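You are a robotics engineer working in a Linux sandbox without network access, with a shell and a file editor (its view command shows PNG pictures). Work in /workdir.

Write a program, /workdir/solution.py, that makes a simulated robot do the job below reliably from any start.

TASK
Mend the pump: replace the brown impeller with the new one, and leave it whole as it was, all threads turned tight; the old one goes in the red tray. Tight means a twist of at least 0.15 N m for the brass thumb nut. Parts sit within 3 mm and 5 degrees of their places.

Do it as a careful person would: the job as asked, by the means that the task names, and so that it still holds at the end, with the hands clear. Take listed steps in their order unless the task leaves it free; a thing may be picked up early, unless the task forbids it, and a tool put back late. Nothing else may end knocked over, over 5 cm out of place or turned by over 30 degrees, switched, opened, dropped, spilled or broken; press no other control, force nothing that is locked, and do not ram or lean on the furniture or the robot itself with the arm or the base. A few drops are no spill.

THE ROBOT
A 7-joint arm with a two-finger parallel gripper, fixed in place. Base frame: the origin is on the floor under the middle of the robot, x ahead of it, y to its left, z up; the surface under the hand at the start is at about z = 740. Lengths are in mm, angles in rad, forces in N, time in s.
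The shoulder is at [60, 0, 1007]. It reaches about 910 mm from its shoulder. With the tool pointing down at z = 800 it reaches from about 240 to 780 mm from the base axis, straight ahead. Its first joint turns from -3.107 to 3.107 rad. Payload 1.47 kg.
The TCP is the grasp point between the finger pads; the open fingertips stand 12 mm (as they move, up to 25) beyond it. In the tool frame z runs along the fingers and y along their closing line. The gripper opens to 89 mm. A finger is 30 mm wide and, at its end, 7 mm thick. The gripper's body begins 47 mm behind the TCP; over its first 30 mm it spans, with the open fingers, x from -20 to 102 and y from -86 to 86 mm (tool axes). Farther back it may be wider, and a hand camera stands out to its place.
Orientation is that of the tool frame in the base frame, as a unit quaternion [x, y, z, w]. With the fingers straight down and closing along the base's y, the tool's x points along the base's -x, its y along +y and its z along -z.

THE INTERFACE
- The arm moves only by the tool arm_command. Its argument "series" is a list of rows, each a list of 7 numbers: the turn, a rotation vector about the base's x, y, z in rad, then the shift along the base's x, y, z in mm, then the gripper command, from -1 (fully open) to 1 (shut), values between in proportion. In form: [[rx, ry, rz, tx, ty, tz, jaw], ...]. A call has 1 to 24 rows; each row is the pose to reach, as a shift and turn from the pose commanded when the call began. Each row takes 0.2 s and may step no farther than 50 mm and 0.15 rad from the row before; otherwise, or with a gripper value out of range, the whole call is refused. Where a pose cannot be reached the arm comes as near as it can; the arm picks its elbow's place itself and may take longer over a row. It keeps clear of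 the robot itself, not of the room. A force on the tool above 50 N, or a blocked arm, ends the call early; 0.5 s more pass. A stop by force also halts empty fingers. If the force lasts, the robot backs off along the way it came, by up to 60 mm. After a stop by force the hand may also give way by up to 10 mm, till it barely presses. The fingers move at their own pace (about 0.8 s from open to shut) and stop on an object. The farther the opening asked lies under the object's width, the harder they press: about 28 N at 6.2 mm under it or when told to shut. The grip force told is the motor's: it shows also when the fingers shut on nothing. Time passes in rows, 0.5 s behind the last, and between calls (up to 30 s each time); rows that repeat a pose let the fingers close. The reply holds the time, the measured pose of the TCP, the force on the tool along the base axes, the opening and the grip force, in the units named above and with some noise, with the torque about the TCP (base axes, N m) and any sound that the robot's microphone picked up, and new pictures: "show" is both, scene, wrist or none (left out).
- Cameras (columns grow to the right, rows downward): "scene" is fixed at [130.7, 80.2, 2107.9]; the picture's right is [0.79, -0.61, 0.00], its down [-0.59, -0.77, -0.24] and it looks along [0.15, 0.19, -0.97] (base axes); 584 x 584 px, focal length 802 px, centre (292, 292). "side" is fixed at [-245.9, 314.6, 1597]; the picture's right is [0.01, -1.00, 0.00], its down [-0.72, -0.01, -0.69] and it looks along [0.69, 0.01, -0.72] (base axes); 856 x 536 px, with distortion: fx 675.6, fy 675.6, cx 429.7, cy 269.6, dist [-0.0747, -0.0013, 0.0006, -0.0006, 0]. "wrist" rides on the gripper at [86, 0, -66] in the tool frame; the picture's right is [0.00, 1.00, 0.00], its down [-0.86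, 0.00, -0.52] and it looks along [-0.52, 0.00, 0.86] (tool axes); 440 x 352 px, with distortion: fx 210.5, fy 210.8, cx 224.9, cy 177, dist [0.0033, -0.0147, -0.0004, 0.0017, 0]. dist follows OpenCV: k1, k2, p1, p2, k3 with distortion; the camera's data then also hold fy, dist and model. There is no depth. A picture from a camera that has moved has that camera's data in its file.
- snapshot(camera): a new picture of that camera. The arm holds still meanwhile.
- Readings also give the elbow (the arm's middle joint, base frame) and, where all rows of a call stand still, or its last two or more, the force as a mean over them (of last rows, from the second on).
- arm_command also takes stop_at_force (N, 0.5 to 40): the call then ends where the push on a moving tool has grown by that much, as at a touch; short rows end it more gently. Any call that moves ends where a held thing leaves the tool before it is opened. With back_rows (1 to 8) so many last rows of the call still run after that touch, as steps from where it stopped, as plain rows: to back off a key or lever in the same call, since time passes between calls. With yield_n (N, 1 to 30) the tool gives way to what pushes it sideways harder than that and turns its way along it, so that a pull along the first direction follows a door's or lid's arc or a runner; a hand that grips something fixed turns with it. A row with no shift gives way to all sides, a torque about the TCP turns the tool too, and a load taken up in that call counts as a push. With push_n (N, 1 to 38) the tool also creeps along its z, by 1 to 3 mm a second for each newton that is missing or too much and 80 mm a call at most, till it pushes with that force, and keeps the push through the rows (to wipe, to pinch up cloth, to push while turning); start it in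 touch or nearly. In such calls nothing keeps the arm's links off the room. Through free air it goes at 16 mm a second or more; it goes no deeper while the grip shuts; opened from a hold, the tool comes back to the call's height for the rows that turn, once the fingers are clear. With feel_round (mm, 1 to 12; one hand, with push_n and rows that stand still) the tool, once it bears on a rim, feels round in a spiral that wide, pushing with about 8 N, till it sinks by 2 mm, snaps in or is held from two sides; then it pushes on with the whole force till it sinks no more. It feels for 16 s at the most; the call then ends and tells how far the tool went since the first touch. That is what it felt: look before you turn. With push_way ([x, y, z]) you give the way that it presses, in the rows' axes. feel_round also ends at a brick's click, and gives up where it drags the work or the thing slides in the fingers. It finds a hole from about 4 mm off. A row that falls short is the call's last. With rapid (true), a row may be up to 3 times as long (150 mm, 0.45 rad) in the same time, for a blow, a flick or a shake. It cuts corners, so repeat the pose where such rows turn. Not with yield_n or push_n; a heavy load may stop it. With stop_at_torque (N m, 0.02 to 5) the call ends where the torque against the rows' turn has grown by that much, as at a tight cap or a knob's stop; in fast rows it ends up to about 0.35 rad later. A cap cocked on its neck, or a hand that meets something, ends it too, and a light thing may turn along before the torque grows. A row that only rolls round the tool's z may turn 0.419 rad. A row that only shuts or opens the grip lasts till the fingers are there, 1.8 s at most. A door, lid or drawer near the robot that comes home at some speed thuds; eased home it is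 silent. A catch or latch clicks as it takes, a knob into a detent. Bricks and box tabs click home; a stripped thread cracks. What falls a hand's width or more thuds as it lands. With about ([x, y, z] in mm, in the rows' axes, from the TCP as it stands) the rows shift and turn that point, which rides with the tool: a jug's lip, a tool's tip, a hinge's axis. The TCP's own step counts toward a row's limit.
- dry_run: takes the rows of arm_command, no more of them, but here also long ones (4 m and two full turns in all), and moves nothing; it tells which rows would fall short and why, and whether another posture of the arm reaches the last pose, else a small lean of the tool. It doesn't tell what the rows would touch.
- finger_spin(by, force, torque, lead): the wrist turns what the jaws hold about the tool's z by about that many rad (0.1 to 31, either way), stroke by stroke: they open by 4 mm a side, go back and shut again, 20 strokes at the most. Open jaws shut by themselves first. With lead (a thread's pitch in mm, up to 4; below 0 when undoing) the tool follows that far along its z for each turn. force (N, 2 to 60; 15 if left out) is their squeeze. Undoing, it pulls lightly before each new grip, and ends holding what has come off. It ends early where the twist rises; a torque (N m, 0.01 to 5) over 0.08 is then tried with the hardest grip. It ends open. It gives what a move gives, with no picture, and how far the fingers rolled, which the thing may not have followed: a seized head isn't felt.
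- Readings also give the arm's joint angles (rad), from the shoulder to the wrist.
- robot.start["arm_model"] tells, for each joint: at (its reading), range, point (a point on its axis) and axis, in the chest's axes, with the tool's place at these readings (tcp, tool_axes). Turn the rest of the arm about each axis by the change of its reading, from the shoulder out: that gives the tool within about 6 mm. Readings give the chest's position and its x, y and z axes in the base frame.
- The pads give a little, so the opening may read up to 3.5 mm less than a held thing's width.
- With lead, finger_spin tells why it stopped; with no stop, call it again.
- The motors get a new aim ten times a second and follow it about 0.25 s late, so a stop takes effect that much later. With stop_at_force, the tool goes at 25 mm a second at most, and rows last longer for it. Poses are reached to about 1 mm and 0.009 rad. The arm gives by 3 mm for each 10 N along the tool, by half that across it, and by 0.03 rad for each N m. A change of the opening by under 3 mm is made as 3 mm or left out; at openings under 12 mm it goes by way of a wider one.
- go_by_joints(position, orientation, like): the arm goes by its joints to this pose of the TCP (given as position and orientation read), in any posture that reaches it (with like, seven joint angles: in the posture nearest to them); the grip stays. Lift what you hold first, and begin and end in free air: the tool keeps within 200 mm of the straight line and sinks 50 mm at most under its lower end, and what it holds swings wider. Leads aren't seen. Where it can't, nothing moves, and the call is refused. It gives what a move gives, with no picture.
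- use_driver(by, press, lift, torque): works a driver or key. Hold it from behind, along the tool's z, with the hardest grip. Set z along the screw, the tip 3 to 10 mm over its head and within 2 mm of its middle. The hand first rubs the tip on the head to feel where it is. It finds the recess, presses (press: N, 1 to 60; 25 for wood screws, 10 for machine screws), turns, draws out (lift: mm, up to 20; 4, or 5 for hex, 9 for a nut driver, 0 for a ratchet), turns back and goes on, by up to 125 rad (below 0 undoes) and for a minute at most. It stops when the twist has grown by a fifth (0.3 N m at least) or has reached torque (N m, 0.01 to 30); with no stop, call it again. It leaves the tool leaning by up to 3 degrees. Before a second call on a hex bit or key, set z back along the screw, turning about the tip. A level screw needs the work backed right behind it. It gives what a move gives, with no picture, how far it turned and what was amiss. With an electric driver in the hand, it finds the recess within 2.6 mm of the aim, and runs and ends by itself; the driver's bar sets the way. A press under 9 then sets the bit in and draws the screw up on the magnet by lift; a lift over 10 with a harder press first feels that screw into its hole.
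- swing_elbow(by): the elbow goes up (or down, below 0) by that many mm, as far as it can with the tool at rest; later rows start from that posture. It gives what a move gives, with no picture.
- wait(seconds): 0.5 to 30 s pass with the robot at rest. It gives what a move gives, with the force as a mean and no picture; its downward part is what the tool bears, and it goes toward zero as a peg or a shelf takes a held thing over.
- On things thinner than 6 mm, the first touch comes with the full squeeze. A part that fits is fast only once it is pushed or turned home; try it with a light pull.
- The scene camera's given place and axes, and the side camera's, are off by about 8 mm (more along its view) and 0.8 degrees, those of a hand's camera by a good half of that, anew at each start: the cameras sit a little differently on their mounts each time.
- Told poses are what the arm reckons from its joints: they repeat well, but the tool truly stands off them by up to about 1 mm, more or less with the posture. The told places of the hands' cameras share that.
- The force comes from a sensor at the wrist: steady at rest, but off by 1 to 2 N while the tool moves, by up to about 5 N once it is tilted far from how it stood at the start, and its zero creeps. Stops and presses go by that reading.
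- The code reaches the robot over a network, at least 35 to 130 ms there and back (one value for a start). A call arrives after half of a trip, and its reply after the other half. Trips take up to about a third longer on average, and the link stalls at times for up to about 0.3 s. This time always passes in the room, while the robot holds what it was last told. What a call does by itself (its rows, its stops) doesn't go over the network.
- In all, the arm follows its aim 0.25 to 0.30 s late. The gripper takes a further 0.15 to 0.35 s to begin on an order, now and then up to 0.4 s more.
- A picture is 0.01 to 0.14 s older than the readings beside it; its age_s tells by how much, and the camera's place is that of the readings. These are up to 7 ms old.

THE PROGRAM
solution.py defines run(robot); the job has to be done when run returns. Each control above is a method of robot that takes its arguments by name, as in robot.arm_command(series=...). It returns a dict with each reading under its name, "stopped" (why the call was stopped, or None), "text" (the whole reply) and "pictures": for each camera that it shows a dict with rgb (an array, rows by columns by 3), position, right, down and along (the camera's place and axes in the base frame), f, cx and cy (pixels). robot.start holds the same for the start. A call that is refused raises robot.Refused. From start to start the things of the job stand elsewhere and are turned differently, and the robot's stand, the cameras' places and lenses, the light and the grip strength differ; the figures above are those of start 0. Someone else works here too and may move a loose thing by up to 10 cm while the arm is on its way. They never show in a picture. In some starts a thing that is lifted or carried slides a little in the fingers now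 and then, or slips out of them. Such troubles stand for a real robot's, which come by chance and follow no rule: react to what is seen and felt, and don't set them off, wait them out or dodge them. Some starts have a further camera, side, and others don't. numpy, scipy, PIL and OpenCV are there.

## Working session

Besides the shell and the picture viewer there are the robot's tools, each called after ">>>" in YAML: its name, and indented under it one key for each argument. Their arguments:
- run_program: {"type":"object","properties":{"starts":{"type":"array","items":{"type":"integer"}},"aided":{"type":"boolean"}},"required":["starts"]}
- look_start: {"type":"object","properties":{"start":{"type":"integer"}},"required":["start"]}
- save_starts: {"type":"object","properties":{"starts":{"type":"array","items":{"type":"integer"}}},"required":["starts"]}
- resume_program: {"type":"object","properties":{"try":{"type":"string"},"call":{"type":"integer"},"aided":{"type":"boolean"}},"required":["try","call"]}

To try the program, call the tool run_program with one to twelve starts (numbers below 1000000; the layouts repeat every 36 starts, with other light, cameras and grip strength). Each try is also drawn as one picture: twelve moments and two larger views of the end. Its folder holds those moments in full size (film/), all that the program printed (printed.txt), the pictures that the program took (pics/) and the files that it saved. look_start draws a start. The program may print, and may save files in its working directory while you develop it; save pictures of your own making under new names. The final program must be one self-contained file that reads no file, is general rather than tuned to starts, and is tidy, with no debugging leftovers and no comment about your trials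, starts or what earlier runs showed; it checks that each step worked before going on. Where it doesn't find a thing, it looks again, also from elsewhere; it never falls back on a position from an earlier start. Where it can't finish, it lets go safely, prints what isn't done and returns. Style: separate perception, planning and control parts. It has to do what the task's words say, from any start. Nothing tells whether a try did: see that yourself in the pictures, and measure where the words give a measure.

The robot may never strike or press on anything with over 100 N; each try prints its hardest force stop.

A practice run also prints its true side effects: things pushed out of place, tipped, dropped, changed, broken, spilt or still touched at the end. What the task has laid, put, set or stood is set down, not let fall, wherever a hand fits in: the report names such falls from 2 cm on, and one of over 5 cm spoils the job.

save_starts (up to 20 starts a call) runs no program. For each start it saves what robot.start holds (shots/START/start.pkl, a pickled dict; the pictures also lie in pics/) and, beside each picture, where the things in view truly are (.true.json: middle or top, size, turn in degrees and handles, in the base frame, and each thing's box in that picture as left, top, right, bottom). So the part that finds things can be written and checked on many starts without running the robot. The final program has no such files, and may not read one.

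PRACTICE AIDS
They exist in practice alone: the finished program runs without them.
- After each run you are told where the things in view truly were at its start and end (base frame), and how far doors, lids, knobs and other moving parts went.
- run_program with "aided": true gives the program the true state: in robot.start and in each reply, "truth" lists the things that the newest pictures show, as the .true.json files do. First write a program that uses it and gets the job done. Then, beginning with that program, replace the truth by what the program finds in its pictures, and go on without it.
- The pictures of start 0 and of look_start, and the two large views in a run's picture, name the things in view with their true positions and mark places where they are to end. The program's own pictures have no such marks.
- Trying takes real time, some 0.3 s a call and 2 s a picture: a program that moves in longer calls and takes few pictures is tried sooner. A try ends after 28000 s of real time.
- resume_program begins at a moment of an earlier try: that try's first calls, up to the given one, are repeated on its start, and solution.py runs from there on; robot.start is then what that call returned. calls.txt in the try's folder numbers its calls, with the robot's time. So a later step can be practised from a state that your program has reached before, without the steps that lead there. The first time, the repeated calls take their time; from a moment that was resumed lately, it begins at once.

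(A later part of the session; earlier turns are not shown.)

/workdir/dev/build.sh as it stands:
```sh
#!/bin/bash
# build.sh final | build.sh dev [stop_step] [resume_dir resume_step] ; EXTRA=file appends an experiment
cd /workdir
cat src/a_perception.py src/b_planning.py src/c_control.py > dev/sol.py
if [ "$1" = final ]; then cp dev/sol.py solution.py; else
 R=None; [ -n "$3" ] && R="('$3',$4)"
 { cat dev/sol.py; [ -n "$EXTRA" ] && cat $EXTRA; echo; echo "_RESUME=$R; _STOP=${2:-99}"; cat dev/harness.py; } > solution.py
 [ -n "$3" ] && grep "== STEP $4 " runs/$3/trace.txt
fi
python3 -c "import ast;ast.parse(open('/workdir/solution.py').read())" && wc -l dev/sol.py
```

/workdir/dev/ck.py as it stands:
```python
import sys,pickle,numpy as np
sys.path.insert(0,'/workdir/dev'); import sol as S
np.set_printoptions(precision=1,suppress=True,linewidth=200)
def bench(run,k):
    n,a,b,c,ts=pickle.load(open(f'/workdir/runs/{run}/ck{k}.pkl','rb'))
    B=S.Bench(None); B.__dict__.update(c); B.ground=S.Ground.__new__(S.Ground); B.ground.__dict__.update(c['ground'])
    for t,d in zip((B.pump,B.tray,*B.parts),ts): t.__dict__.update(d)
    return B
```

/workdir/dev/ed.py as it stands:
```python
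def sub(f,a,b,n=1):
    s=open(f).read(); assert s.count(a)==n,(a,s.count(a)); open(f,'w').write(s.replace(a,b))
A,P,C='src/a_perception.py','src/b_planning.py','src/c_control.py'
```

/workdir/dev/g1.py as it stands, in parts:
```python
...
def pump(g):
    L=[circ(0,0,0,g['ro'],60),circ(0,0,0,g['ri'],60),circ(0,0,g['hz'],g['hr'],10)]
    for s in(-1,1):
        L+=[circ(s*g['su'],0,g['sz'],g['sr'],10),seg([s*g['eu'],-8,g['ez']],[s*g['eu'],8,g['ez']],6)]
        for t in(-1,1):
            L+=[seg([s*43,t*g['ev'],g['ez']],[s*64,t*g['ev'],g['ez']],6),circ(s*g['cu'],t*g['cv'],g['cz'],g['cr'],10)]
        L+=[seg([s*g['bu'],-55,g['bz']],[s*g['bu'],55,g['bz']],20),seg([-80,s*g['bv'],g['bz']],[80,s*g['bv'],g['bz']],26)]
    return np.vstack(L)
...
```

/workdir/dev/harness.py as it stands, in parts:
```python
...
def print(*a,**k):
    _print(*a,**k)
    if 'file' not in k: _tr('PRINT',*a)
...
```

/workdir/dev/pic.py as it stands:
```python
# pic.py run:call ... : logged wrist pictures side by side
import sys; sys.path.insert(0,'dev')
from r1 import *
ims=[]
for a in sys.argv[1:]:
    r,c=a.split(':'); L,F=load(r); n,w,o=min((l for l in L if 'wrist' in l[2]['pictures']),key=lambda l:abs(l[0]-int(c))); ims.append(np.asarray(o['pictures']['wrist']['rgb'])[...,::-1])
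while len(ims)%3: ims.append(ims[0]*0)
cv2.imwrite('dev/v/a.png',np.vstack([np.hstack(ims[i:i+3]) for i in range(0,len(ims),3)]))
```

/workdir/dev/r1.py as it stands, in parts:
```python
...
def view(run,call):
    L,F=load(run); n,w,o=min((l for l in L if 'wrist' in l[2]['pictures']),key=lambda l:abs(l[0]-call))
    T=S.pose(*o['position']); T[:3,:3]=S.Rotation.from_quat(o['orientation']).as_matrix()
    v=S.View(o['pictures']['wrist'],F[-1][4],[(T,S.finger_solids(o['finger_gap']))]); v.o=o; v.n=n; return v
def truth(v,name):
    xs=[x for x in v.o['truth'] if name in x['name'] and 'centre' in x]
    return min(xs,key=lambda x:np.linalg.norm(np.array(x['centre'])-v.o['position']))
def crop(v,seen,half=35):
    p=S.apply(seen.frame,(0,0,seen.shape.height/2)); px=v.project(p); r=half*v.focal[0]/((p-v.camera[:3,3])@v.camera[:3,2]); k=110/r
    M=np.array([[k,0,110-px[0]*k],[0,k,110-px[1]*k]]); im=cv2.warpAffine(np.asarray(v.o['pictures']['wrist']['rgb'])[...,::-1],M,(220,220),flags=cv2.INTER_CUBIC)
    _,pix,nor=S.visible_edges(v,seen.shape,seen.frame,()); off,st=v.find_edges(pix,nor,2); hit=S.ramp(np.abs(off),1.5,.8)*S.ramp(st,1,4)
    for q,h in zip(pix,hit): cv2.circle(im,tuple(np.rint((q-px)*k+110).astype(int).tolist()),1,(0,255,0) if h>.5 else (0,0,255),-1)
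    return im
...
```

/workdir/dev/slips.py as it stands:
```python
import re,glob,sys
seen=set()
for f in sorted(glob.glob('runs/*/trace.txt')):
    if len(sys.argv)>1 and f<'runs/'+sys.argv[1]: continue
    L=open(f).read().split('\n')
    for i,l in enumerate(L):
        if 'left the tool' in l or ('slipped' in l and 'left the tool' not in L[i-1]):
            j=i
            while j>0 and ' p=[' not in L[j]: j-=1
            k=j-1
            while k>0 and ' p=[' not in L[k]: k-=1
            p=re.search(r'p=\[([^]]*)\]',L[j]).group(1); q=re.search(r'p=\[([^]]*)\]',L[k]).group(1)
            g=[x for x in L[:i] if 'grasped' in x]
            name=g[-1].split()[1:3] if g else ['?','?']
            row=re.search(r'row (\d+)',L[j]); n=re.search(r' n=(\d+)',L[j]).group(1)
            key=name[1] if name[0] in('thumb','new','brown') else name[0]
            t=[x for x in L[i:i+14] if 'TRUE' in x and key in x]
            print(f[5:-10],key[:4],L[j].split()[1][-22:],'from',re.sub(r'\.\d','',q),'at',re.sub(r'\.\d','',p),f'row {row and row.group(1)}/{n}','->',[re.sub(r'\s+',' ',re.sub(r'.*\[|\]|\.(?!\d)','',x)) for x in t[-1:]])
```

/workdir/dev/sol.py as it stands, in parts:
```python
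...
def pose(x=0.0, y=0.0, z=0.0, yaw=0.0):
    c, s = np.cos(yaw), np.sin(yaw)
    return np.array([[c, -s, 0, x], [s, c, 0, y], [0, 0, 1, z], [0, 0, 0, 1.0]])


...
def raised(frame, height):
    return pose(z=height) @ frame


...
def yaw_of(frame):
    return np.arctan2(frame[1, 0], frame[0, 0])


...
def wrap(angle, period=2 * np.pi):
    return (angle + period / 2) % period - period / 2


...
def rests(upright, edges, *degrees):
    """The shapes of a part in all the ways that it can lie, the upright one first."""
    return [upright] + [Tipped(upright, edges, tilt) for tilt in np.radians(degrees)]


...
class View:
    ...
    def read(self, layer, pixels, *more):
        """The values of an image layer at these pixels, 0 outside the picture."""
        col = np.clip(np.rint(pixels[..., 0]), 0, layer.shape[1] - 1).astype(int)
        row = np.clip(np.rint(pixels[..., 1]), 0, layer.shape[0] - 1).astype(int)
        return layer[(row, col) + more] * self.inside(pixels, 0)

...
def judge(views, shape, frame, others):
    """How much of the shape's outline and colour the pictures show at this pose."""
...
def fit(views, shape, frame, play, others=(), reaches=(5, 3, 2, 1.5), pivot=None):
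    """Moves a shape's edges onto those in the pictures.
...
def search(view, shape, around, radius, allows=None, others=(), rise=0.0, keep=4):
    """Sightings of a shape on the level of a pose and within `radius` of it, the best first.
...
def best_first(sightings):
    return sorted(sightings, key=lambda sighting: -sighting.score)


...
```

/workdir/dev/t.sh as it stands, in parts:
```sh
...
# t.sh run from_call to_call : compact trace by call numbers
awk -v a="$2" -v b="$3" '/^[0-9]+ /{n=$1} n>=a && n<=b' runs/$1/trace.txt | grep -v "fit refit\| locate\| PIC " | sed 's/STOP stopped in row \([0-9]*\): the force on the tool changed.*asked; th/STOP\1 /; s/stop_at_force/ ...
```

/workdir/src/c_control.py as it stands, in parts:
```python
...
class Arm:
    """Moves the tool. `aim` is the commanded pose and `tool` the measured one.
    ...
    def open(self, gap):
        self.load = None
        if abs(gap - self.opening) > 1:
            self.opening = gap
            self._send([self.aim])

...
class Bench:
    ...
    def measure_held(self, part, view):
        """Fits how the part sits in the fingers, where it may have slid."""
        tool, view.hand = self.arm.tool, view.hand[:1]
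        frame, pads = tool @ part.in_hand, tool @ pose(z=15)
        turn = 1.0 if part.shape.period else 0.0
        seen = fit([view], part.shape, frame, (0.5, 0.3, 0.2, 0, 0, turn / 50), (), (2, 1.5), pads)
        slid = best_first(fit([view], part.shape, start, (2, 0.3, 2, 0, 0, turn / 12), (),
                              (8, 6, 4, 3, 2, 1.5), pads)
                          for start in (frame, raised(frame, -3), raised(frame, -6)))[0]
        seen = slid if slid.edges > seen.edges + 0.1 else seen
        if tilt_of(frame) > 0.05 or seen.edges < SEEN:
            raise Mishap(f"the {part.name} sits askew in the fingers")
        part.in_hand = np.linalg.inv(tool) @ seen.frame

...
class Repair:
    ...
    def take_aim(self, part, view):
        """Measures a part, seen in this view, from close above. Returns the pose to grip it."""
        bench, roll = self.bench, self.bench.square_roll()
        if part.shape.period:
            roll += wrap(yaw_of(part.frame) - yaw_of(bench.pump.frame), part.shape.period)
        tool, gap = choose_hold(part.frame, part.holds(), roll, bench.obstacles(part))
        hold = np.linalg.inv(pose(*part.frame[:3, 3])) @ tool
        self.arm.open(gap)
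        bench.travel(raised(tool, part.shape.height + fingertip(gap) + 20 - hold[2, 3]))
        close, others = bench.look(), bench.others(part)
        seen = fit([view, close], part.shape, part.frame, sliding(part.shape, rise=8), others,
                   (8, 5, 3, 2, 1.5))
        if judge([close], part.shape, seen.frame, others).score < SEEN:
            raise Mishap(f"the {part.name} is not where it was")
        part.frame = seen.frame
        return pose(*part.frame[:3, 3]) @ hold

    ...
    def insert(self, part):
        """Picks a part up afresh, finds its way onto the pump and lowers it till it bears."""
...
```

>>> run_program:
  starts: [106,107,102,103,104,25,28,5,14,29]
  aided: true

```text
start 106: the program ran to its end; ended at 1272 s after 303 calls; force stops 0; side effects: none; picture: runs/036_start106/film.png
truly, at the start (base frame, mm): grey pump cover middle [286.0, 499.0, 878.0], turned -45.0 degrees; new impeller middle [376.0, 355.0, 761.0], turned 115.0 degrees; brass thumb nut middle [247.0, 538.0, 878.0], turned -45.0 degrees; brass thumb nut middle [326.0, 459.0, 878.0], turned -45.0 degrees; black strainer middle [286.0, 499.0, 887.0], turned -45.0 degrees; pump scrap top [456.0, 414.0, 750.0], turned -45.0 degrees
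truly, at the end (base frame, mm): grey pump cover middle [288.0, 498.0, 878.0], turned -45.0 degrees; new impeller middle [288.0, 499.0, 866.0], turned 135.0 degrees; brass thumb nut middle [249.0, 538.0, 878.0], turned 125.0 degrees; brass thumb nut middle [328.0, 459.0, 878.0], turned 122.0 degrees; black strainer middle [288.0, 498.0, 887.0], turned -5.0 degrees; brown impeller middle [458.0, 414.0, 765.0], turned -45.0 degrees; pump scrap top [457.0, 414.0, 750.0], turned -45.0 degrees; red tray middle [457.0, 414.0, 755.0], turned -45.0 degrees; blue cooler pump middle [295.0, 505.0, 814.0], turned -45.0 degrees; grey tray middle [315.0, 471.0, 747.0], turned -45.0 degrees; pump leaflet middle [544.0, 681.0, 873.0], turned -47.0 degrees

start 107: the program ran to its end; ended at 1538 s after 393 calls; force stops 0; side effects: none; picture: runs/036_start107/film.png
truly, at the start (base frame, mm): grey pump cover middle [428.0, 499.0, 878.0], turned -45.0 degrees; new impeller middle [544.0, 313.0, 761.0], turned 36.0 degrees; brass thumb nut middle [388.0, 538.0, 878.0], turned -45.0 degrees; brass thumb nut middle [467.0, 459.0, 878.0], turned -45.0 degrees; black strainer middle [428.0, 499.0, 887.0], turned -45.0 degrees; pump scrap top [598.0, 414.0, 750.0], turned -45.0 degrees; blue cooler pump middle [434.0, 505.0, 814.0], turned -45.0 degrees; grey tray middle [456.0, 470.0, 747.0], turned -45.0 degrees; red tray middle [598.0, 414.0, 755.0], turned -45.0 degrees
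truly, at the end (base frame, mm): grey pump cover middle [433.0, 500.0, 878.0], turned -36.0 degrees; new impeller middle [435.0, 500.0, 866.0], turned 25.0 degrees; brass thumb nut middle [390.0, 534.0, 878.0], turned -166.0 degrees; brass thumb nut middle [480.0, 467.0, 878.0], turned -61.0 degrees; black strainer middle [433.0, 500.0, 887.0], turned -121.0 degrees; brown impeller middle [601.0, 413.0, 765.0], turned -50.0 degrees; pump scrap top [598.0, 414.0, 750.0], turned -45.0 degrees; red tray middle [598.0, 414.0, 755.0], turned -45.0 degrees; blue cooler pump middle [440.0, 507.0, 814.0], turned -37.0 degrees; grey tray middle [457.0, 471.0, 747.0], turned -45.0 degrees; pump leaflet middle [667.0, 702.0, 873.0], turned -51.0 degrees
While trying to put on the cover: the cover does not go down.
While trying to screw on the second nut: the thumb nut is not where it was.

start 102: the program ran to its end; ended at 1406 s after 360 calls; force stops 0; side effects: none; picture: runs/036_start102/film.png
truly, at the start (base frame, mm): grey pump cover middle [392.0, 605.0, 878.0], turned -45.0 degrees; new impeller middle [257.0, 661.0, 761.0], turned 139.0 degrees; brass thumb nut middle [353.0, 644.0, 878.0], turned -45.0 degrees; brass thumb nut middle [432.0, 565.0, 878.0], turned -45.0 degrees; black strainer middle [392.0, 605.0, 887.0], turned -45.0 degrees; pump scrap top [562.0, 520.0, 750.0], turned -45.0 degrees
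truly, at the end (base frame, mm): grey pump cover middle [394.0, 603.0, 878.0], turned -45.0 degrees; new impeller middle [395.0, 604.0, 866.0], turned 135.0 degrees; brass thumb nut middle [355.0, 644.0, 878.0], turned -94.0 degrees; brass thumb nut middle [434.0, 564.0, 878.0], turned 90.0 degrees; black strainer middle [394.0, 603.0, 887.0], turned 33.0 degrees; brown impeller middle [560.0, 513.0, 765.0], turned -44.0 degrees; pump scrap top [562.0, 520.0, 750.0], turned -45.0 degrees; red tray middle [562.0, 520.0, 755.0], turned -45.0 degrees; blue cooler pump middle [401.0, 610.0, 814.0], turned -45.0 degrees; grey tray middle [421.0, 577.0, 747.0], turned -45.0 degrees; pump leaflet middle [673.0, 794.0, 873.0], turned -45.0 degrees
While trying to take off the first nut: the part slipped out of the fingers.

start 103: the program ran to its end; ended at 1284 s after 301 calls; force stops 0; side effects: none; picture: runs/036_start103/film.png
truly, at the start (base frame, mm): grey pump cover middle [286.0, 569.0, 878.0], turned -45.0 degrees; new impeller middle [379.0, 341.0, 761.0], turned -165.0 degrees; brass thumb nut middle [247.0, 609.0, 878.0], turned -45.0 degrees; brass thumb nut middle [326.0, 530.0, 878.0], turned -45.0 degrees; black strainer middle [286.0, 569.0, 887.0], turned -45.0 degrees; pump scrap top [456.0, 484.0, 750.0], turned -45.0 degrees
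truly, at the end (base frame, mm): grey pump cover middle [286.0, 572.0, 878.0], turned -45.0 degrees; new impeller middle [286.0, 571.0, 866.0], turned -165.0 degrees; brass thumb nut middle [246.0, 611.0, 878.0], turned 117.0 degrees; brass thumb nut middle [325.0, 531.0, 878.0], turned 103.0 degrees; black strainer middle [286.0, 572.0, 887.0], turned 33.0 degrees; brown impeller middle [458.0, 484.0, 765.0], turned -40.0 degrees; pump scrap top [456.0, 485.0, 750.0], turned -45.0 degrees; red tray middle [456.0, 485.0, 755.0], turned -45.0 degrees; blue cooler pump middle [292.0, 577.0, 814.0], turned -45.0 degrees; grey tray middle [315.0, 541.0, 747.0], turned -45.0 degrees; pump leaflet middle [530.0, 725.0, 873.0], turned -54.0 degrees

start 104: the program ran to its end; ended at 1379 s after 310 calls; force stops 0; side effects: none; picture: runs/036_start104/film.png
truly, at the start (base frame, mm): grey pump cover middle [463.0, 534.0, 878.0], turned -45.0 degrees; new impeller middle [427.0, 420.0, 761.0], turned -140.0 degrees; brass thumb nut middle [424.0, 573.0, 878.0], turned -45.0 degrees; brass thumb nut middle [503.0, 494.0, 878.0], turned -45.0 degrees; black strainer middle [463.0, 534.0, 887.0], turned -45.0 degrees; pump scrap top [562.0, 367.0, 750.0], turned -131.0 degrees
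truly, at the end (base frame, mm): grey pump cover middle [465.0, 536.0, 878.0], turned -45.0 degrees; new impeller middle [465.0, 536.0, 866.0], turned 75.0 degrees; brass thumb nut middle [425.0, 576.0, 878.0], turned -62.0 degrees; brass thumb nut middle [504.0, 497.0, 878.0], turned -63.0 degrees; black strainer middle [465.0, 536.0, 887.0], turned 35.0 degrees; brown impeller middle [565.0, 370.0, 765.0], turned -45.0 degrees; pump scrap top [563.0, 368.0, 750.0], turned -131.0 degrees; red tray middle [563.0, 368.0, 755.0], turned -131.0 degrees; blue cooler pump middle [471.0, 543.0, 814.0], turned -45.0 degrees; grey tray middle [492.0, 506.0, 747.0], turned -45.0 degrees; pump leaflet middle [699.0, 710.0, 873.0], turned -48.0 degrees

start 25: the program ran to its end; ended at 1286 s after 291 calls; force stops 0; side effects: none; picture: runs/036_start25/film.png
truly, at the start (base frame, mm): grey pump cover middle [322.0, 463.0, 878.0], turned -45.0 degrees; new impeller middle [387.0, 322.0, 761.0], turned -130.0 degrees; brass thumb nut middle [282.0, 503.0, 878.0], turned -45.0 degrees; brass thumb nut middle [361.0, 424.0, 878.0], turned -45.0 degrees; black strainer middle [322.0, 463.0, 887.0], turned -45.0 degrees; pump scrap top [491.0, 378.0, 750.0], turned -45.0 degrees; blue cooler pump middle [328.0, 470.0, 814.0], turned -45.0 degrees; grey tray middle [350.0, 435.0, 747.0], turned -45.0 degrees
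truly, at the end (base frame, mm): grey pump cover middle [321.0, 466.0, 878.0], turned -45.0 degrees; new impeller middle [320.0, 466.0, 866.0], turned -105.0 degrees; brass thumb nut middle [281.0, 506.0, 878.0], turned 121.0 degrees; brass thumb nut middle [360.0, 426.0, 878.0], turned -162.0 degrees; black strainer middle [321.0, 466.0, 887.0], turned 1.0 degrees; brown impeller middle [492.0, 377.0, 765.0], turned -45.0 degrees; pump scrap top [492.0, 379.0, 750.0], turned -45.0 degrees; red tray middle [492.0, 379.0, 755.0], turned -45.0 degrees; blue cooler pump middle [327.0, 472.0, 814.0], turned -45.0 degrees; grey tray middle [350.0, 436.0, 747.0], turned -45.0 degrees; pump leaflet middle [552.0, 645.0, 873.0], turned -44.0 degrees

start 28: the program ran to its end; ended at 1346 s after 327 calls; force stops 0; side effects: none; picture: runs/036_start28/film.png
truly, at the start (base frame, mm): grey pump cover middle [251.0, 534.0, 878.0], turned -45.0 degrees; new impeller middle [303.0, 361.0, 761.0], turned -171.0 degrees; brass thumb nut middle [211.0, 573.0, 878.0], turned -45.0 degrees; brass thumb nut middle [291.0, 494.0, 878.0], turned -45.0 degrees; black strainer middle [251.0, 534.0, 887.0], turned -45.0 degrees; pump scrap top [421.0, 449.0, 750.0], turned -45.0 degrees; blue cooler pump middle [257.0, 540.0, 814.0], turned -45.0 degrees; grey tray middle [279.0, 506.0, 747.0], turned -45.0 degrees
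truly, at the end (base frame, mm): grey pump cover middle [251.0, 537.0, 878.0], turned -45.0 degrees; new impeller middle [250.0, 537.0, 866.0], turned -164.0 degrees; brass thumb nut middle [210.0, 576.0, 878.0], turned 81.0 degrees; brass thumb nut middle [290.0, 498.0, 878.0], turned 110.0 degrees; black strainer middle [251.0, 537.0, 887.0], turned -45.0 degrees; brown impeller middle [421.0, 451.0, 765.0], turned -52.0 degrees; pump scrap top [421.0, 450.0, 750.0], turned -45.0 degrees; red tray middle [421.0, 450.0, 755.0], turned -45.0 degrees; blue cooler pump middle [257.0, 544.0, 814.0], turned -45.0 degrees; grey tray middle [280.0, 507.0, 747.0], turned -45.0 degrees; pump leaflet middle [479.0, 737.0, 873.0], turned -42.0 degrees
While trying to screw on the second nut: the part slipped out of the fingers.

start 5: the program ran to its end; ended at 1436 s after 365 calls; force stops 0; side effects: none; picture: runs/036_start5/film.png
truly, at the start (base frame, mm): grey pump cover middle [322.0, 463.0, 878.0], turned -45.0 degrees; new impeller middle [390.0, 263.0, 761.0], turned 144.0 degrees; brass thumb nut middle [282.0, 503.0, 878.0], turned -45.0 degrees; brass thumb nut middle [361.0, 424.0, 878.0], turned -45.0 degrees; black strainer middle [322.0, 463.0, 887.0], turned -45.0 degrees; pump scrap top [491.0, 378.0, 750.0], turned -45.0 degrees; blue cooler pump middle [328.0, 470.0, 814.0], turned -45.0 degrees; grey tray middle [350.0, 435.0, 747.0], turned -45.0 degrees; red tray middle [491.0, 378.0, 755.0], turned -45.0 degrees; pump leaflet middle [596.0, 641.0, 873.0], turned -43.0 degrees
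truly, at the end (base frame, mm): grey pump cover middle [325.0, 466.0, 878.0], turned -46.0 degrees; new impeller middle [324.0, 466.0, 866.0], turned 135.0 degrees; brass thumb nut middle [285.0, 506.0, 878.0], turned -2.0 degrees; brass thumb nut middle [364.0, 426.0, 878.0], turned 106.0 degrees; black strainer middle [325.0, 466.0, 887.0], turned 39.0 degrees; brown impeller middle [492.0, 380.0, 765.0], turned -45.0 degrees; pump scrap top [492.0, 379.0, 750.0], turned -45.0 degrees; red tray middle [492.0, 379.0, 755.0], turned -45.0 degrees; blue cooler pump middle [331.0, 472.0, 814.0], turned -45.0 degrees; grey tray middle [351.0, 436.0, 747.0], turned -45.0 degrees; pump leaflet middle [596.0, 641.0, 873.0], turned -43.0 degrees
While trying to screw on the second nut: the part slipped out of the fingers.

start 14: the program ran to its end; ended at 1375 s after 324 calls; force stops 0; side effects: none; picture: runs/036_start14/film.png
truly, at the start (base frame, mm): grey pump cover middle [392.0, 605.0, 878.0], turned -45.0 degrees; new impeller middle [503.0, 426.0, 761.0], turned 121.0 degrees; brass thumb nut middle [353.0, 644.0, 878.0], turned -45.0 degrees; brass thumb nut middle [432.0, 565.0, 878.0], turned -45.0 degrees; black strainer middle [392.0, 605.0, 887.0], turned -45.0 degrees; pump scrap top [562.0, 520.0, 750.0], turned -45.0 degrees
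truly, at the end (base frame, mm): grey pump cover middle [392.0, 606.0, 878.0], turned -45.0 degrees; new impeller middle [391.0, 605.0, 866.0], turned 135.0 degrees; brass thumb nut middle [351.0, 645.0, 878.0], turned 129.0 degrees; brass thumb nut middle [431.0, 566.0, 878.0], turned -70.0 degrees; black strainer middle [392.0, 606.0, 887.0], turned -125.0 degrees; brown impeller middle [556.0, 511.0, 765.0], turned -44.0 degrees; pump scrap top [562.0, 520.0, 750.0], turned -45.0 degrees; red tray middle [562.0, 520.0, 755.0], turned -45.0 degrees; blue cooler pump middle [397.0, 612.0, 814.0], turned -45.0 degrees; grey tray middle [421.0, 577.0, 747.0], turned -45.0 degrees; pump leaflet middle [634.0, 782.0, 873.0], turned -51.0 degrees

start 29: the program ran to its end; ended at 1301 s after 296 calls; force stops 0; side effects: none; picture: runs/036_start29/film.png
truly, at the start (base frame, mm): grey pump cover middle [286.0, 569.0, 878.0], turned -45.0 degrees; new impeller middle [153.0, 621.0, 761.0], turned -137.0 degrees; brass thumb nut middle [247.0, 609.0, 878.0], turned -45.0 degrees; brass thumb nut middle [326.0, 530.0, 878.0], turned -45.0 degrees; black strainer middle [286.0, 569.0, 887.0], turned -45.0 degrees; pump scrap top [456.0, 484.0, 750.0], turned -45.0 degrees; blue cooler pump middle [293.0, 576.0, 814.0], turned -45.0 degrees; red tray middle [456.0, 484.0, 755.0], turned -45.0 degrees; grey tray middle [315.0, 541.0, 747.0], turned -45.0 degrees
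truly, at the end (base frame, mm): grey pump cover middle [288.0, 573.0, 878.0], turned -45.0 degrees; new impeller middle [288.0, 573.0, 866.0], turned 135.0 degrees; brass thumb nut middle [248.0, 612.0, 878.0], turned 133.0 degrees; brass thumb nut middle [327.0, 533.0, 878.0], turned 106.0 degrees; black strainer middle [288.0, 573.0, 887.0], turned 35.0 degrees; brown impeller middle [457.0, 484.0, 765.0], turned -38.0 degrees; pump scrap top [456.0, 485.0, 750.0], turned -45.0 degrees; red tray middle [456.0, 485.0, 755.0], turned -45.0 degrees; blue cooler pump middle [294.0, 579.0, 814.0], turned -45.0 degrees; grey tray middle [315.0, 542.0, 747.0], turned -45.0 degrees; pump leaflet middle [500.0, 751.0, 873.0], turned -40.0 degrees
```

```bash
cd /workdir; for s in 106 107 102 103 104 25 28 5 14 29; do echo -n "$s:$(grep -c 'screw_on.screw.*torque asked' runs/036_start$s/trace.txt)/$(grep -c 'snap' runs/036_start$s/trace.txt) "; done; echo; python3 dev/slips.py 036 | cut -c1-170; grep -n "STEP 8\|STEP 9" runs/036_start107/trace.txt;  awk '/STEP 8/,/STEP 9/' runs/036_start107/trace.txt | grep -v " PIC \|locate" | sed 's/ t=[0-9.]*//; s/ m\[.*\]//; s/ q=[^ ]*//' | cut -c1-190 | head -70
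```

```text
106:2/2 107:2/2 102:2/2 103:2/2 104:2/2 25:2/2 28:2/2 5:2/2 14:2/2 29:2/2 
036_start102 nut looks.travel.move from 484,471,874 at 484,471,826 row 9/10 -> ['484 473 753 101.0 0']
036_start28 nut insert.travel.move from 131,600,790 at 132,600,856 row 7/23 -> []
036_start5 nut insert.travel.move from 241,584,790 at 255,555,926 row 15/21 -> ['254 554 753 -156.0 0']
300:===== STEP 8 put on the cover after call 179 real 1299s
428:===== STEP 9 screw on the second nut after call 254 real 1549s
675:===== STEP 99 draw the hand clear after call 391 real 2510s
===== STEP 8 put on the cover after call 179 real 1299s
180 overhead.travel.move n=4 p=[388.0,453.4,928.7] r=45.4 tl=0.3 F=[1.1,-0.4,0.4] Tz=0.0 g=0.0/22.0   
     TRUE new impeller [430. 497. 866.] 17.0 0
     spot red tray t0 [599.74 412.5  742.13] yaw=-44.7 tilt=0.0 e=1.00 c=0.83 sh=0.33 S=0.90 d=0.1
     spot strainer t0 [462.56 338.94 745.1 ] yaw=-124.9 tilt=0.0 e=0.93 c=0.99 sh=0.75 S=0.92 d=1.8
     spot thumb nut t0 [282.97 510.08 747.2 ] yaw=-44.8 tilt=0.0 e=0.91 c=1.00 sh=0.84 S=0.91 d=2.6
     spot thumb nut t0 [345.95 613.22 746.6 ] yaw=35.2 tilt=0.0 e=0.96 c=1.00 sh=0.84 S=0.96 d=1.4
     spot cover t0 [223.7 634.6 745.9] yaw=-124.8 tilt=0.0 e=0.78 c=1.00 sh=0.63 S=0.78 d=0.3
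     spot brown impeller t0 [601.66 413.14 749.6 ] yaw=-49.9 tilt=0.0 e=0.73 c=1.00 sh=0.44 S=0.73 d=1.5
     spot pump t0 [430.13 497.14 745.4 ] yaw=-44.7 tilt=0.0 e=0.75 c=0.90 sh=0.73 S=0.71 d=0.7
182 overhead.travel.move n=8 p=[182.7,592.3,928.4] r=45.2 tl=0.1 F=[1.8,-0.5,0.0] Tz=-0.01 g=0.0/22.7   
     spot thumb nut t0 [282.16 511.71 747.2 ] yaw=-44.8 tilt=0.0 e=0.89 c=1.00 sh=0.84 S=0.89 d=2.1
     spot cover t0 [217.66 637.87 738.95] yaw=-124.9 tilt=0.0 e=0.94 c=1.00 sh=1.00 S=0.94 d=6.8
184 pick_up.take_aim.open n=1 p=[181.6,592.5,928.7] r=45.4 tl=0.2 F=[1.0,-0.4,0.5] Tz=0.01 g=47.3/0.1  
185 take_aim.travel.move n=12 p=[217.7,637.6,928.8] r=-35.0 tl=0.1 F=[1.1,-0.2,0.0] Tz=0.0 g=47.3/0.1   
186 take_aim.travel.move n=21 p=[217.3,637.9,806.7] r=-34.9 tl=0.1 F=[1.2,-0.2,0.4] Tz=0.0 g=47.3/0.1 {'stop_at_force': 12}  
     fit take_aim t0 [217.47 637.95 739.25] yaw=-124.9 tilt=0.0 e=0.91 c=1.00 sh=0.99 S=0.91 d [-0.19  0.07  0.3 ]
188 lift.grasp.move n=3 p=[217.4,637.9,790.7] r=-34.9 tl=0.1 F=[1.1,-0.2,0.5] Tz=0.0 g=47.3/0.1 {'stop_at_force': 8}  
189 pick_up.lift.grasp n=7 p=[217.4,637.8,772.2] r=-34.9 tl=0.1 F=[1.3,-0.1,0.6] Tz=0.0 g=47.3/0.0 {'stop_at_force': 5}  
190 grasp.grip.open n=1 p=[217.5,637.8,772.5] r=-34.9 tl=0.1 F=[1.2,-0.2,1.0] Tz=-0.01 g=33.9/28.0  
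     grasped cover [-0.05  0.   33.25] 89.94
191 insert.pick_up.lift n=3 p=[217.3,637.5,787.6] r=-34.9 tl=0.1 F=[1.3,-0.3,-0.1] Tz=-0.01 g=33.6/27.7 {'stop_at_force': 10}  
192 insert.travel.move n=24 p=[323.4,567.7,938.5] r=4.8 tl=0.1 F=[1.2,-0.2,-0.2] Tz=-0.01 g=33.1/27.8 {'stop_at_force': 12}  
193 insert.travel.move n=13 p=[430.5,496.8,938.5] r=45.2 tl=0.2 F=[1.0,-0.3,-0.1] Tz=0.0 g=33.1/27.4 {'stop_at_force': 12}  
194 insert.travel.move n=3 p=[430.2,497.2,923.8] r=45.2 tl=0.2 F=[1.1,-0.1,0.1] Tz=-0.01 g=33.1/27.9 {'stop_at_force': 12}  
     TRUE grey pump cover [430. 496. 904.] -55.0 0
     fit measure_pump t0 [430.37 496.81 745.34] yaw=-44.7 tilt=0.0 e=0.82 c=0.91 sh=0.33 S=0.77 d [ 0.24 -0.32 -0.06]
     fit measure_held t0 [430.32 497.05 890.54] yaw=-44.9 tilt=0.2 e=0.29 c=1.00 sh=0.81 S=0.29 d [ 0.24 -0.15 -0.01]
     in_hand cover [ 0.11  0.32 31.59] 92.12 179.89
196 put_on.insert.move n=1 p=[430.1,497.2,915.2] r=47.2 tl=0.2 F=[1.1,-0.2,0.2] Tz=0.0 g=33.1/27.7   
197 insert.touch.rise n=21 p=[430.3,497.5,914.5] r=47.2 tl=0.1 F=[0.8,-0.1,0.7] Tz=0.01 g=33.1/27.9 {'stop_at_force': 3.0} STOP stopped in row 5: the force on the tool changed by as much as 
     above_seat cover 17.51 [0.15 0.5 ]
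198 put_on.insert.move n=1 p=[430.2,496.2,915.3] r=47.1 tl=0.2 F=[1.0,0.1,0.0] Tz=0.0 g=33.1/28.0   
199 insert.touch.rise n=21 p=[431.3,496.6,914.4] r=47.1 tl=0.2 F=[1.4,-0.2,0.6] Tz=0.0 g=33.1/27.4 {'stop_at_force': 3.0} STOP stopped in row 4: the force on the tool changed by as much as w
     above_seat cover 17.41 [ 1.12 -0.34]
200 put_on.insert.move n=1 p=[429.8,496.5,915.2] r=47.6 tl=0.1 F=[1.3,0.1,0.1] Tz=0.0 g=33.1/27.9   
201 insert.touch.rise n=21 p=[430.0,496.3,914.4] r=47.6 tl=0.1 F=[1.4,-0.3,0.9] Tz=0.01 g=33.1/27.4 {'stop_at_force': 3.0} STOP stopped in row 5: the force on the tool changed by as much as 
     above_seat cover 17.41 [-0.15 -0.7 ]
202 put_on.insert.move n=1 p=[428.9,497.3,915.2] r=47.6 tl=0.1 F=[1.4,-0.2,0.0] Tz=0.0 g=33.1/28.5   
203 insert.touch.rise n=21 p=[429.1,497.7,914.4] r=47.6 tl=0.1 F=[1.1,-0.3,1.3] Tz=-0.02 g=33.1/28.7 {'stop_at_force': 3.0} STOP stopped in row 5: the force on the tool changed by as much as
     above_seat cover 17.41 [-1.05  0.7 ]
204 put_on.insert.move n=1 p=[430.1,498.4,915.5] r=47.6 tl=0.2 F=[1.0,-0.3,0.0] Tz=0.0 g=33.1/27.4   
205 insert.touch.rise n=21 p=[430.5,498.6,914.3] r=47.6 tl=0.1 F=[1.5,-0.2,0.8] Tz=-0.01 g=33.1/27.4 {'stop_at_force': 3.0} STOP stopped in row 5: the force on the tool changed by as much as
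     above_seat cover 17.31 [0.35 1.6 ]
206 put_on.insert.move n=1 p=[430.4,497.3,915.2] r=47.6 tl=0.1 F=[1.5,-0.1,0.1] Tz=0.01 g=33.1/27.6   
207 insert.touch.rise n=21 p=[430.7,497.8,914.5] r=47.6 tl=0.1 F=[1.3,-0.4,1.2] Tz=-0.01 g=33.1/28.5 {'stop_at_force': 3.0} STOP stopped in row 5: the force on the tool changed by as much as
     above_seat cover 17.51 [0.55 0.8 ]
208 put_on.insert.push n=5 p=[431.1,504.9,909.3] r=44.8 tl=2.1 F=[-0.3,-1.9,8.4] Tz=-0.14 g=33.1/27.5 {'push_n': 8, 'feel_round': 4} 
     above_seat cover 12.34 [1.82 7.09]
     above_seat cover 12.34 [1.82 7.09]
209 put_on.push n=12 p=[431.4,504.8,910.1] r=45.2 tl=1.4 F=[0.1,-1.5,6.4] Tz=-0.1 g=33.1/27.8 {'push_n': 6, 'yield_n': 2} 
     above_seat cover 13.13 [1.86 7.29]
PRINT While trying to put on the cover: the cover does not go down.
210 recover.settle n=6 p=[429.3,506.1,970.4] r=45.3 tl=0.8 F=[1.0,-0.1,0.0] Tz=0.0 g=33.1/27.4   
211 recover.settle.straighten n=0 p=[430.5,505.8,975.0] r=45.3 tl=0.1 F=[1.4,-0.1,0.0] Tz=0.0 g=33.1/27.8   
     parking cover (array([232.27, 653.88, 773.99]), 126)
212 looks.travel.move n=24 p=[301.1,602.3,884.1] r=97.7 tl=0.2 F=[1.2,-0.1,0.2] Tz=0.01 g=33.1/27.2 {'stop_at_force': 12}  
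213 looks.travel.move n=14 p=[232.3,653.8,818.9] r=125.6 tl=0.3 F=[1.3,0.0,0.0] Tz=0.0 g=33.1/27.3 {'stop_at_force': 12}  
     TRUE grey pump cover [233. 653. 800.] 21.0 2
     parking cover (array([232.27, 653.88, 773.99]), 126)
215 set_down.travel.move n=3 p=[232.3,653.9,807.0] r=125.5 tl=0.2 F=[1.4,0.1,0.0] Tz=0.01 g=33.1/27.4 {'stop_at_force': 12}  
216 set_down.travel.move n=3 p=[232.4,653.8,793.5] r=125.5 tl=0.2 F=[1.3,0.1,0.1] Tz=0.0 g=33.1/27.4 {'stop_at_force': 12}  
217 set_down.touch.rise n=22 p=[232.2,653.9,772.8] r=125.5 tl=0.3 F=[1.4,-0.5,0.9] Tz=0.02 g=33.1/26.8 {'stop_at_force': 2.5} STOP stopped in row 18: the force on the tool changed by as much
218 park.set_down.open n=1 p=[232.2,653.9,772.8] r=125.5 tl=0.3 F=[1.1,-0.2,0.3] Tz=0.0 g=47.3/0.1  
219 park.set_down.rise n=4 p=[232.0,654.0,809.2] r=125.5 tl=0.1 F=[1.4,-0.1,0.2] Tz=-0.01 g=47.3/0.0   
220 overhead.travel.move n=15 p=[388.6,453.8,929.1] r=45.4 tl=0.2 F=[1.5,-0.6,-0.2] Tz=0.01 g=47.3/0.1   
     TRUE grey pump cover [233. 653. 752.] 21.0 0
     spot red tray t0 [599.82 412.32 742.13] yaw=-44.8 tilt=0.0 e=1.00 c=0.83 sh=0.35 S=0.90 d=0.1
     spot strainer t0 [462.68 338.86 745.1 ] yaw=-124.9 tilt=0.0 e=0.93 c=0.99 sh=0.75 S=0.92 d=1.9
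     spot thumb nut t0 [283.03 509.87 747.2 ] yaw=-44.8 tilt=0.0 e=0.96 c=1.00 sh=0.84 S=0.96 d=2.7
```

```bash
cd /workdir; for r in runs/035_start10{0,1,2,3,4} runs/036*; do echo -n "${r#runs/}: "; awk '/STEP 8/,/STEP 9/' $r/trace.txt | awk '/grasped cover/{f=1} f&&/ g=/{match($0,/ g=[0-9.]*/); printf "%s",substr($0,RSTART+3,RLENGTH-3)" "} f&&/TRUE grey pump cover/{printf "T%s %s ",$(NF-1),$NF} f&&/measure_held/{match($0,/e=[0-9.]*/); printf "%s ",substr($0,RSTART,RLENGTH)} /in_hand cover/{print $0; exit}' | tr -s ' '; done; python3 dev/pic.py 036_start107:195 036_start107:187 036_start107:214
```

```text
035_start100: 34.0 34.0 T-45.0 0 34.0 34.0 T-45.0 0 e=0.79 in_hand cover [-0.32 0.45 32.86] 89.87 179.84
035_start101: 34.0 34.0 T-45.0 0 34.0 34.0 T-45.0 0 e=0.83 in_hand cover [-0.13 -0.11 32.94] 90.33 179.84
035_start102: 34.1 33.5 T-39.0 0 33.5 33.5 T-40.0 0 e=0.40 in_hand cover [ 0.69 0.37 31.5 ] 84.34 179.84
035_start103: 33.9 33.6 T-50.0 0 33.6 33.6 T-50.0 0 e=0.49 in_hand cover [ 0.57 -0.13 32.72] 95.1 179.84
035_start104: 33.9 33.9 T-45.0 0 33.9 33.9 T-46.0 0 e=0.46 in_hand cover [-2.44 -0.38 33.53] 90.35 179.89
036_start102: 34.1 34.1 34.1 34.1 T-41.0 0 e=0.55 in_hand cover [ 0.13 0.08 32.63] 86.25 179.66
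036_start103: 33.9 33.9 33.9 33.9 T-45.0 0 e=0.81 in_hand cover [-0.5 -0.43 33.32] 90.27 179.89
036_start104: 33.9 33.9 33.9 33.9 T-45.0 0 e=0.62 in_hand cover [-2.08 -0.33 34.31] 90.43 179.89
036_start106: 34.0 34.0 34.0 34.0 T-45.0 0 e=0.77 in_hand cover [ 0.17 0.4 32.82] 90.09 179.89
036_start107: 33.6 33.1 33.1 33.1 T-55.0 0 e=0.29 in_hand cover [ 0.11 0.32 31.59] 92.12 179.89
036_start14: 34.0 34.0 34.0 34.0 T-45.0 0 e=0.82 in_hand cover [-0.96 0.13 33.32] 90.05 179.89
036_start25: 34.1 34.1 34.1 34.1 T-45.0 0 e=0.83 in_hand cover [ 0.39 -0.27 32.93] 89.92 179.89
036_start28: 34.0 34.0 34.0 34.0 T-45.0 0 e=0.79 in_hand cover [-0.64 -0.28 33.24] 89.85 179.89
036_start29: 33.8 33.8 33.8 33.8 T-45.0 0 e=0.82 in_hand cover [-0.16 0.09 33.16] 89.86 179.89
036_start5: 33.9 33.9 33.9 33.9 T-42.0 0 e=0.50 in_hand cover [ 0.35 -0.11 32.91] 86.77 179.89
```

View /workdir/dev/v/a.png

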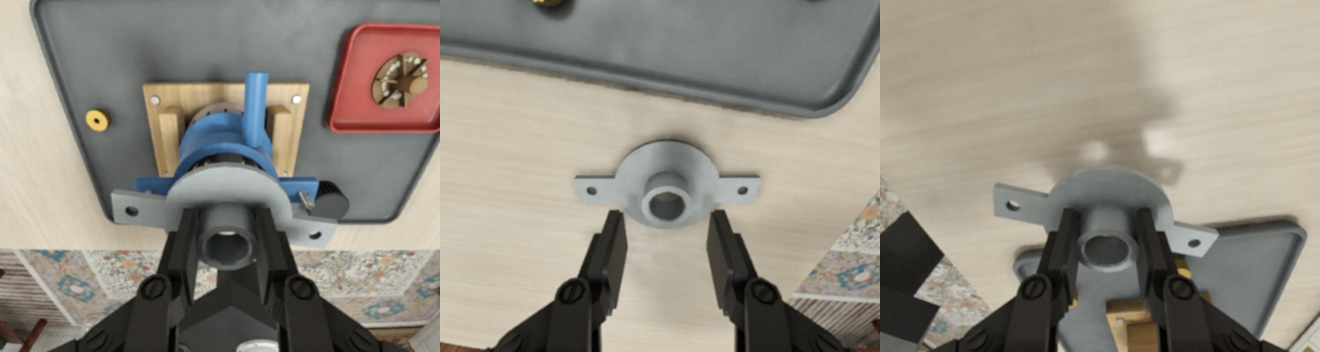

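```bash
cd /workdir; python3 - <<'E'
exec(open('dev/ed.py').read())
sub(C,'''        slid = best_first(fit([view], part.shape, start, (2, 0.3, 2, 0, 0, turn / 12), (),
                              (8, 6, 4, 3, 2, 1.5), pads)
                          for start in (frame, raised(frame, -3), raised(frame, -6)))[0]
''','''        starts = [frame @ pose(z=-sunk, yaw=yaw) for sunk in (0, 3, 6)
                  for yaw in ((0, -0.14, 0.14, -0.28, 0.28) if turn else (0,))]
        slid = best_first(fit([view], part.shape, start, (2, 0.3, 2, 0, 0, turn / 12), (),
                              (8, 6, 4, 3, 2, 1.5), pads) for start in starts)[0]
''')
sub(C,'''        if part.shape.period:
            roll += wrap(yaw_of(part.frame) - yaw_of(bench.pump.frame), part.shape.period)
''','''        roll += wrap(yaw_of(part.frame) - yaw_of(bench.pump.frame), part.shape.period or np.pi)
''')
E
dev/build.sh dev
cat > dev/mh.py <<'E'
# mh.py runs : measure_held offline against the truth
import sys,re; sys.path.insert(0,'dev')
from r1 import *
from ck import bench
for run in sys.argv[1:]:
    L=open(f'runs/{run}/trace.txt').read().split('\n'); B=bench(run,2); out=[]
    for i,l in enumerate(L):
        if 'fit measure_held' in l:
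            g=[x for x in L[:i] if 'grasped' in x][-1]; name=re.search(r'grasped (.*) \[',g).group(1); xyz=np.array(re.search(r'\[(.*)\]',g).group(1).split(),float); yaw=float(g.split()[-1])
            call=int([x for x in L[:i] if ' PIC ' in x][-1].split()[0]); v=view(run,call)
            part=next(p for p in B.parts if p.name==name); part.shape=part.rests[0]; part.in_hand=S.pose(*xyz,np.radians(yaw))@np.diag([1,-1,-1,1.])
            B.arm=S.Arm.__new__(S.Arm); B.arm.tool=v.hand[0][0]; x=truth(v,name.split()[-1] if name!='new impeller' else name)
            try: B.measure_held(part,v)
            except S.Mishap as e: out.append(f'{name[-5:]} {e}'); continue
            f=B.arm.tool@part.in_hand; e=S.judge([v],part.shape,f,()).edges; p=part.shape.period
            out.append(f"{name[-5:]} turn{np.degrees(S.yaw_of(part.in_hand))-yaw:.0f} err{np.degrees(S.wrap(S.yaw_of(f)-np.radians(x['yaw']),p)) if p else 0:.1f} {f[:3,3]+(0,0,part.shape.height/2)-x['centre']} e{e:.2f}")
    print(run[2:],'|'.join(o for o in out if o[:5] in('cover','eller')).replace('  ',' '))
E
python3 dev/mh.py 035_start10{2,3,4} 036_start{107,102,104,5,14,29}
```

```text
1842 dev/sol.py
5_start102 eller turn-3 err2.6 [ 0.7 -0.2 -1.6] e0.60|cover turn-5 err0.2 [-0.3 -1. -0.8] e0.74
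5_start103 eller turn-0 err0.2 [ 0.8 0.7 -0.2] e0.63|cover turn5 err0.0 [ 0.2 0.4 -0.1] e0.79
5_start104 eller turn0 err0.6 [0.6 0.8 1.2] e0.54|cover turn0 err-0.2 [-0.9 0.5 0.6] e0.80
6_start107 eller turn2 err-1.8 [1.4 0.7 0.7] e0.59|cover turn10 err0.1 [-0.1 0.1 -1.3] e0.73|cover turn-0 err-0.3 [ 0.2 -0.8 -0.9] e0.76
6_start102 eller turn0 err-0.4 [ 0.1 -0.6 -1. ] e0.51|cover turn-4 err-0.5 [-0.6 -1.1 -1.4] e0.82
6_start104 eller turn-6 err6.4 [1.4 1.1 2. ] e0.73|cover turn0 err0.2 [-0.7 0.1 0.9] e0.82
6_start5 eller turn-0 err0.2 [-0.3 0.1 -0.3] e0.55|cover turn-3 err0.3 [-0.7 0.2 -0.3] e0.81
6_start14 eller turn-0 err-0.1 [0.1 0.3 0.5] e0.60|cover turn-0 err0.3 [-0.6 -1.5 -0.5] e0.82
6_start29 eller turn-0 err0.1 [ 0.2 0.2 -0.1] e0.74|cover turn-0 err0.4 [-0.7 -0.8 -0.7] e0.82
```

```bash
cd /workdir; cat > dev/mh2.py <<'E'
import sys,re; sys.path.insert(0,'dev')
from r1 import *
ims=[]
for run in sys.argv[1:]:
    L=open(f'runs/{run}/trace.txt').read().split('\n')
    for i,l in enumerate(L):
        if 'fit measure_held' in l:
            g=[x for x in L[:i] if 'grasped' in x][-1]
            if 'new imp' not in g: continue
            xyz=np.array(re.search(r'\[(.*)\]',g).group(1).split(),float); yaw=float(g.split()[-1])
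            call=int([x for x in L[:i] if ' PIC ' in x][-1].split()[0]); v=view(run,call); T=v.hand[0][0]
            fr=T@S.pose(*xyz,np.radians(yaw))@np.diag([1,-1,-1,1.]); pads=T@S.pose(z=15); x=truth(v,'new imp'); sh=S.NEW_IMPELLER
            a=S.fit([v],sh,fr,(0.5,0.3,0.2,0,0,1/50),(),(2,1.5),pads)
            rs=S.best_first(S.fit([v],sh,fr@S.pose(z=-k,yaw=y),(2,.3,2,0,0,1/12),(),(8,6,4,3,2,1.5),pads) for k in (0,3,6) for y in (0,-.14,.14,-.28,.28))
            E=lambda s:f"{np.degrees(S.wrap(S.yaw_of(s.frame)-np.radians(x['yaw']),np.pi/3)):.0f}/{s.frame[2,3]-fr[2,3]:.1f}:{s.edges:.2f}"
            print(run,E(a),'|',' '.join(E(r) for r in rs[:9]))
            ims.append(np.vstack([crop(v,a,36),crop(v,rs[0],36)]))
cv2.imwrite('dev/v/a.png',cv2.resize(np.hstack(ims[:4]),None,fx=1.5,fy=1.5))
E
python3 dev/mh2.py 036_start104 035_start102 036_start107 036_start14 035_start10{0,1,3,4,5,8,9} 036_start{102,103,106,25,28,29,5}
```

```text
036_start104 0/0.0:0.62 | 6/1.2:0.73 7/1.3:0.71 1/1.3:0.70 5/-0.4:0.65 5/-2.0:0.63 0/-0.0:0.63 -11/1.0:0.62 -6/1.3:0.62 -7/0.3:0.61
035_start102 -0/0.0:0.47 | 3/0.4:0.60 10/0.7:0.59 -3/0.5:0.59 -2/0.6:0.58 4/-1.6:0.55 4/-2.9:0.54 -2/-0.3:0.56 -4/-1.6:0.52 4/-3.5:0.50
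036_start107 -1/-0.0:0.44 | -2/1.4:0.59 3/1.1:0.54 -5/-0.1:0.52 -6/-2.3:0.49 11/-1.6:0.47 3/-5.3:0.45 6/-2.5:0.46 11/-0.3:0.45 -7/-5.1:0.44
036_start14 -0/-0.1:0.60 | -1/-0.6:0.69 -2/-1.5:0.67 3/-3.4:0.65 8/-0.6:0.64 2/-1.7:0.63 2/-0.8:0.64 -4/-1.1:0.64 -12/-0.7:0.65 9/-1.6:0.61
035_start100 0/-0.0:0.60 | -9/0.5:0.65 9/-0.4:0.63 1/0.2:0.62 3/-2.4:0.60 -0/0.5:0.60 -4/-3.2:0.57 1/-1.3:0.58 8/-3.3:0.55 10/-2.2:0.54
035_start101 -0/-0.0:0.84 | -2/-1.0:0.85 -2/-0.2:0.84 -2/-0.2:0.82 -1/-0.9:0.81 4/-0.3:0.76 4/-1.2:0.76 -3/-1.9:0.76 6/-0.9:0.75 7/-0.3:0.73
035_start103 0/-0.0:0.63 | 2/0.4:0.73 -6/0.4:0.70 2/-0.6:0.70 -8/0.3:0.68 3/0.4:0.68 -2/-4.1:0.62 -4/-4.0:0.60 11/0.0:0.60 1/-1.2:0.60
035_start104 1/0.0:0.54 | 1/1.2:0.59 -1/-1.7:0.55 -0/0.4:0.53 -11/1.2:0.55 1/-4.2:0.54 8/0.3:0.51 0/-1.9:0.52 2/-0.2:0.49 -0/-4.2:0.50
035_start105 -0/0.0:0.57 | 1/0.7:0.69 -5/0.6:0.65 11/-0.3:0.58 -13/-4.2:0.55 8/-0.3:0.58 8/-2.1:0.56 -0/0.1:0.60 -4/-3.5:0.54 10/-4.2:0.52
035_start108 1/-0.0:0.53 | -6/1.1:0.58 -2/-4.5:0.56 -5/-5.4:0.52 2/1.2:0.57 -12/-2.6:0.51 2/1.3:0.55 11/1.1:0.53 5/-2.1:0.53 11/-2.4:0.51
035_start109 -0/-0.0:0.61 | -8/0.5:0.76 -3/0.1:0.72 8/0.4:0.72 -14/0.4:0.66 11/-3.5:0.64 5/-3.5:0.61 4/-2.5:0.61 -4/-3.9:0.61 -5/-2.4:0.61
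036_start102 -0/-0.0:0.51 | 3/-1.5:0.60 10/0.0:0.59 -2/0.2:0.60 -3/-0.0:0.59 1/0.1:0.58 -2/-0.4:0.58 -11/0.1:0.59 -3/-1.0:0.56 -2/-1.9:0.54
036_start103 0/-0.0:0.72 | 9/-0.7:0.70 10/-0.0:0.69 -6/0.2:0.70 2/0.1:0.72 1/0.3:0.71 1/-0.5:0.71 -8/0.0:0.67 -7/-1.0:0.63 10/-1.1:0.61
036_start106 -1/-0.0:0.66 | 6/-0.3:0.66 3/-4.0:0.62 6/-1.0:0.65 -2/-0.1:0.64 -8/-0.7:0.64 8/-0.4:0.63 -4/-2.9:0.63 -8/-0.2:0.64 8/-1.0:0.63
036_start25 1/-0.0:0.50 | -1/0.0:0.64 -8/0.4:0.64 -8/0.2:0.63 -2/-2.3:0.59 -3/-4.2:0.55 4/-3.0:0.54 11/-3.0:0.54 -7/-0.9:0.56 -9/-0.8:0.56
036_start28 1/-0.0:0.49 | -2/-2.9:0.67 -2/-0.3:0.62 -0/-1.6:0.63 1/0.0:0.61 10/-0.1:0.58 -8/0.0:0.56 -10/-1.9:0.54 6/-0.4:0.57 -2/-5.1:0.55
036_start29 0/-0.1:0.74 | -1/-0.2:0.83 -1/-0.6:0.81 -1/-0.7:0.80 -0/-1.0:0.80 9/-0.4:0.80 -7/-0.2:0.74 -10/-0.3:0.73 6/-0.3:0.74 4/-1.1:0.74
036_start5 0/-0.0:0.55 | -8/-0.2:0.65 1/0.3:0.66 4/-1.9:0.64 -9/-0.3:0.62 3/-0.4:0.64 -8/-1.1:0.60 2/-0.6:0.61 -3/-3.0:0.56 -10/-1.5:0.57
```

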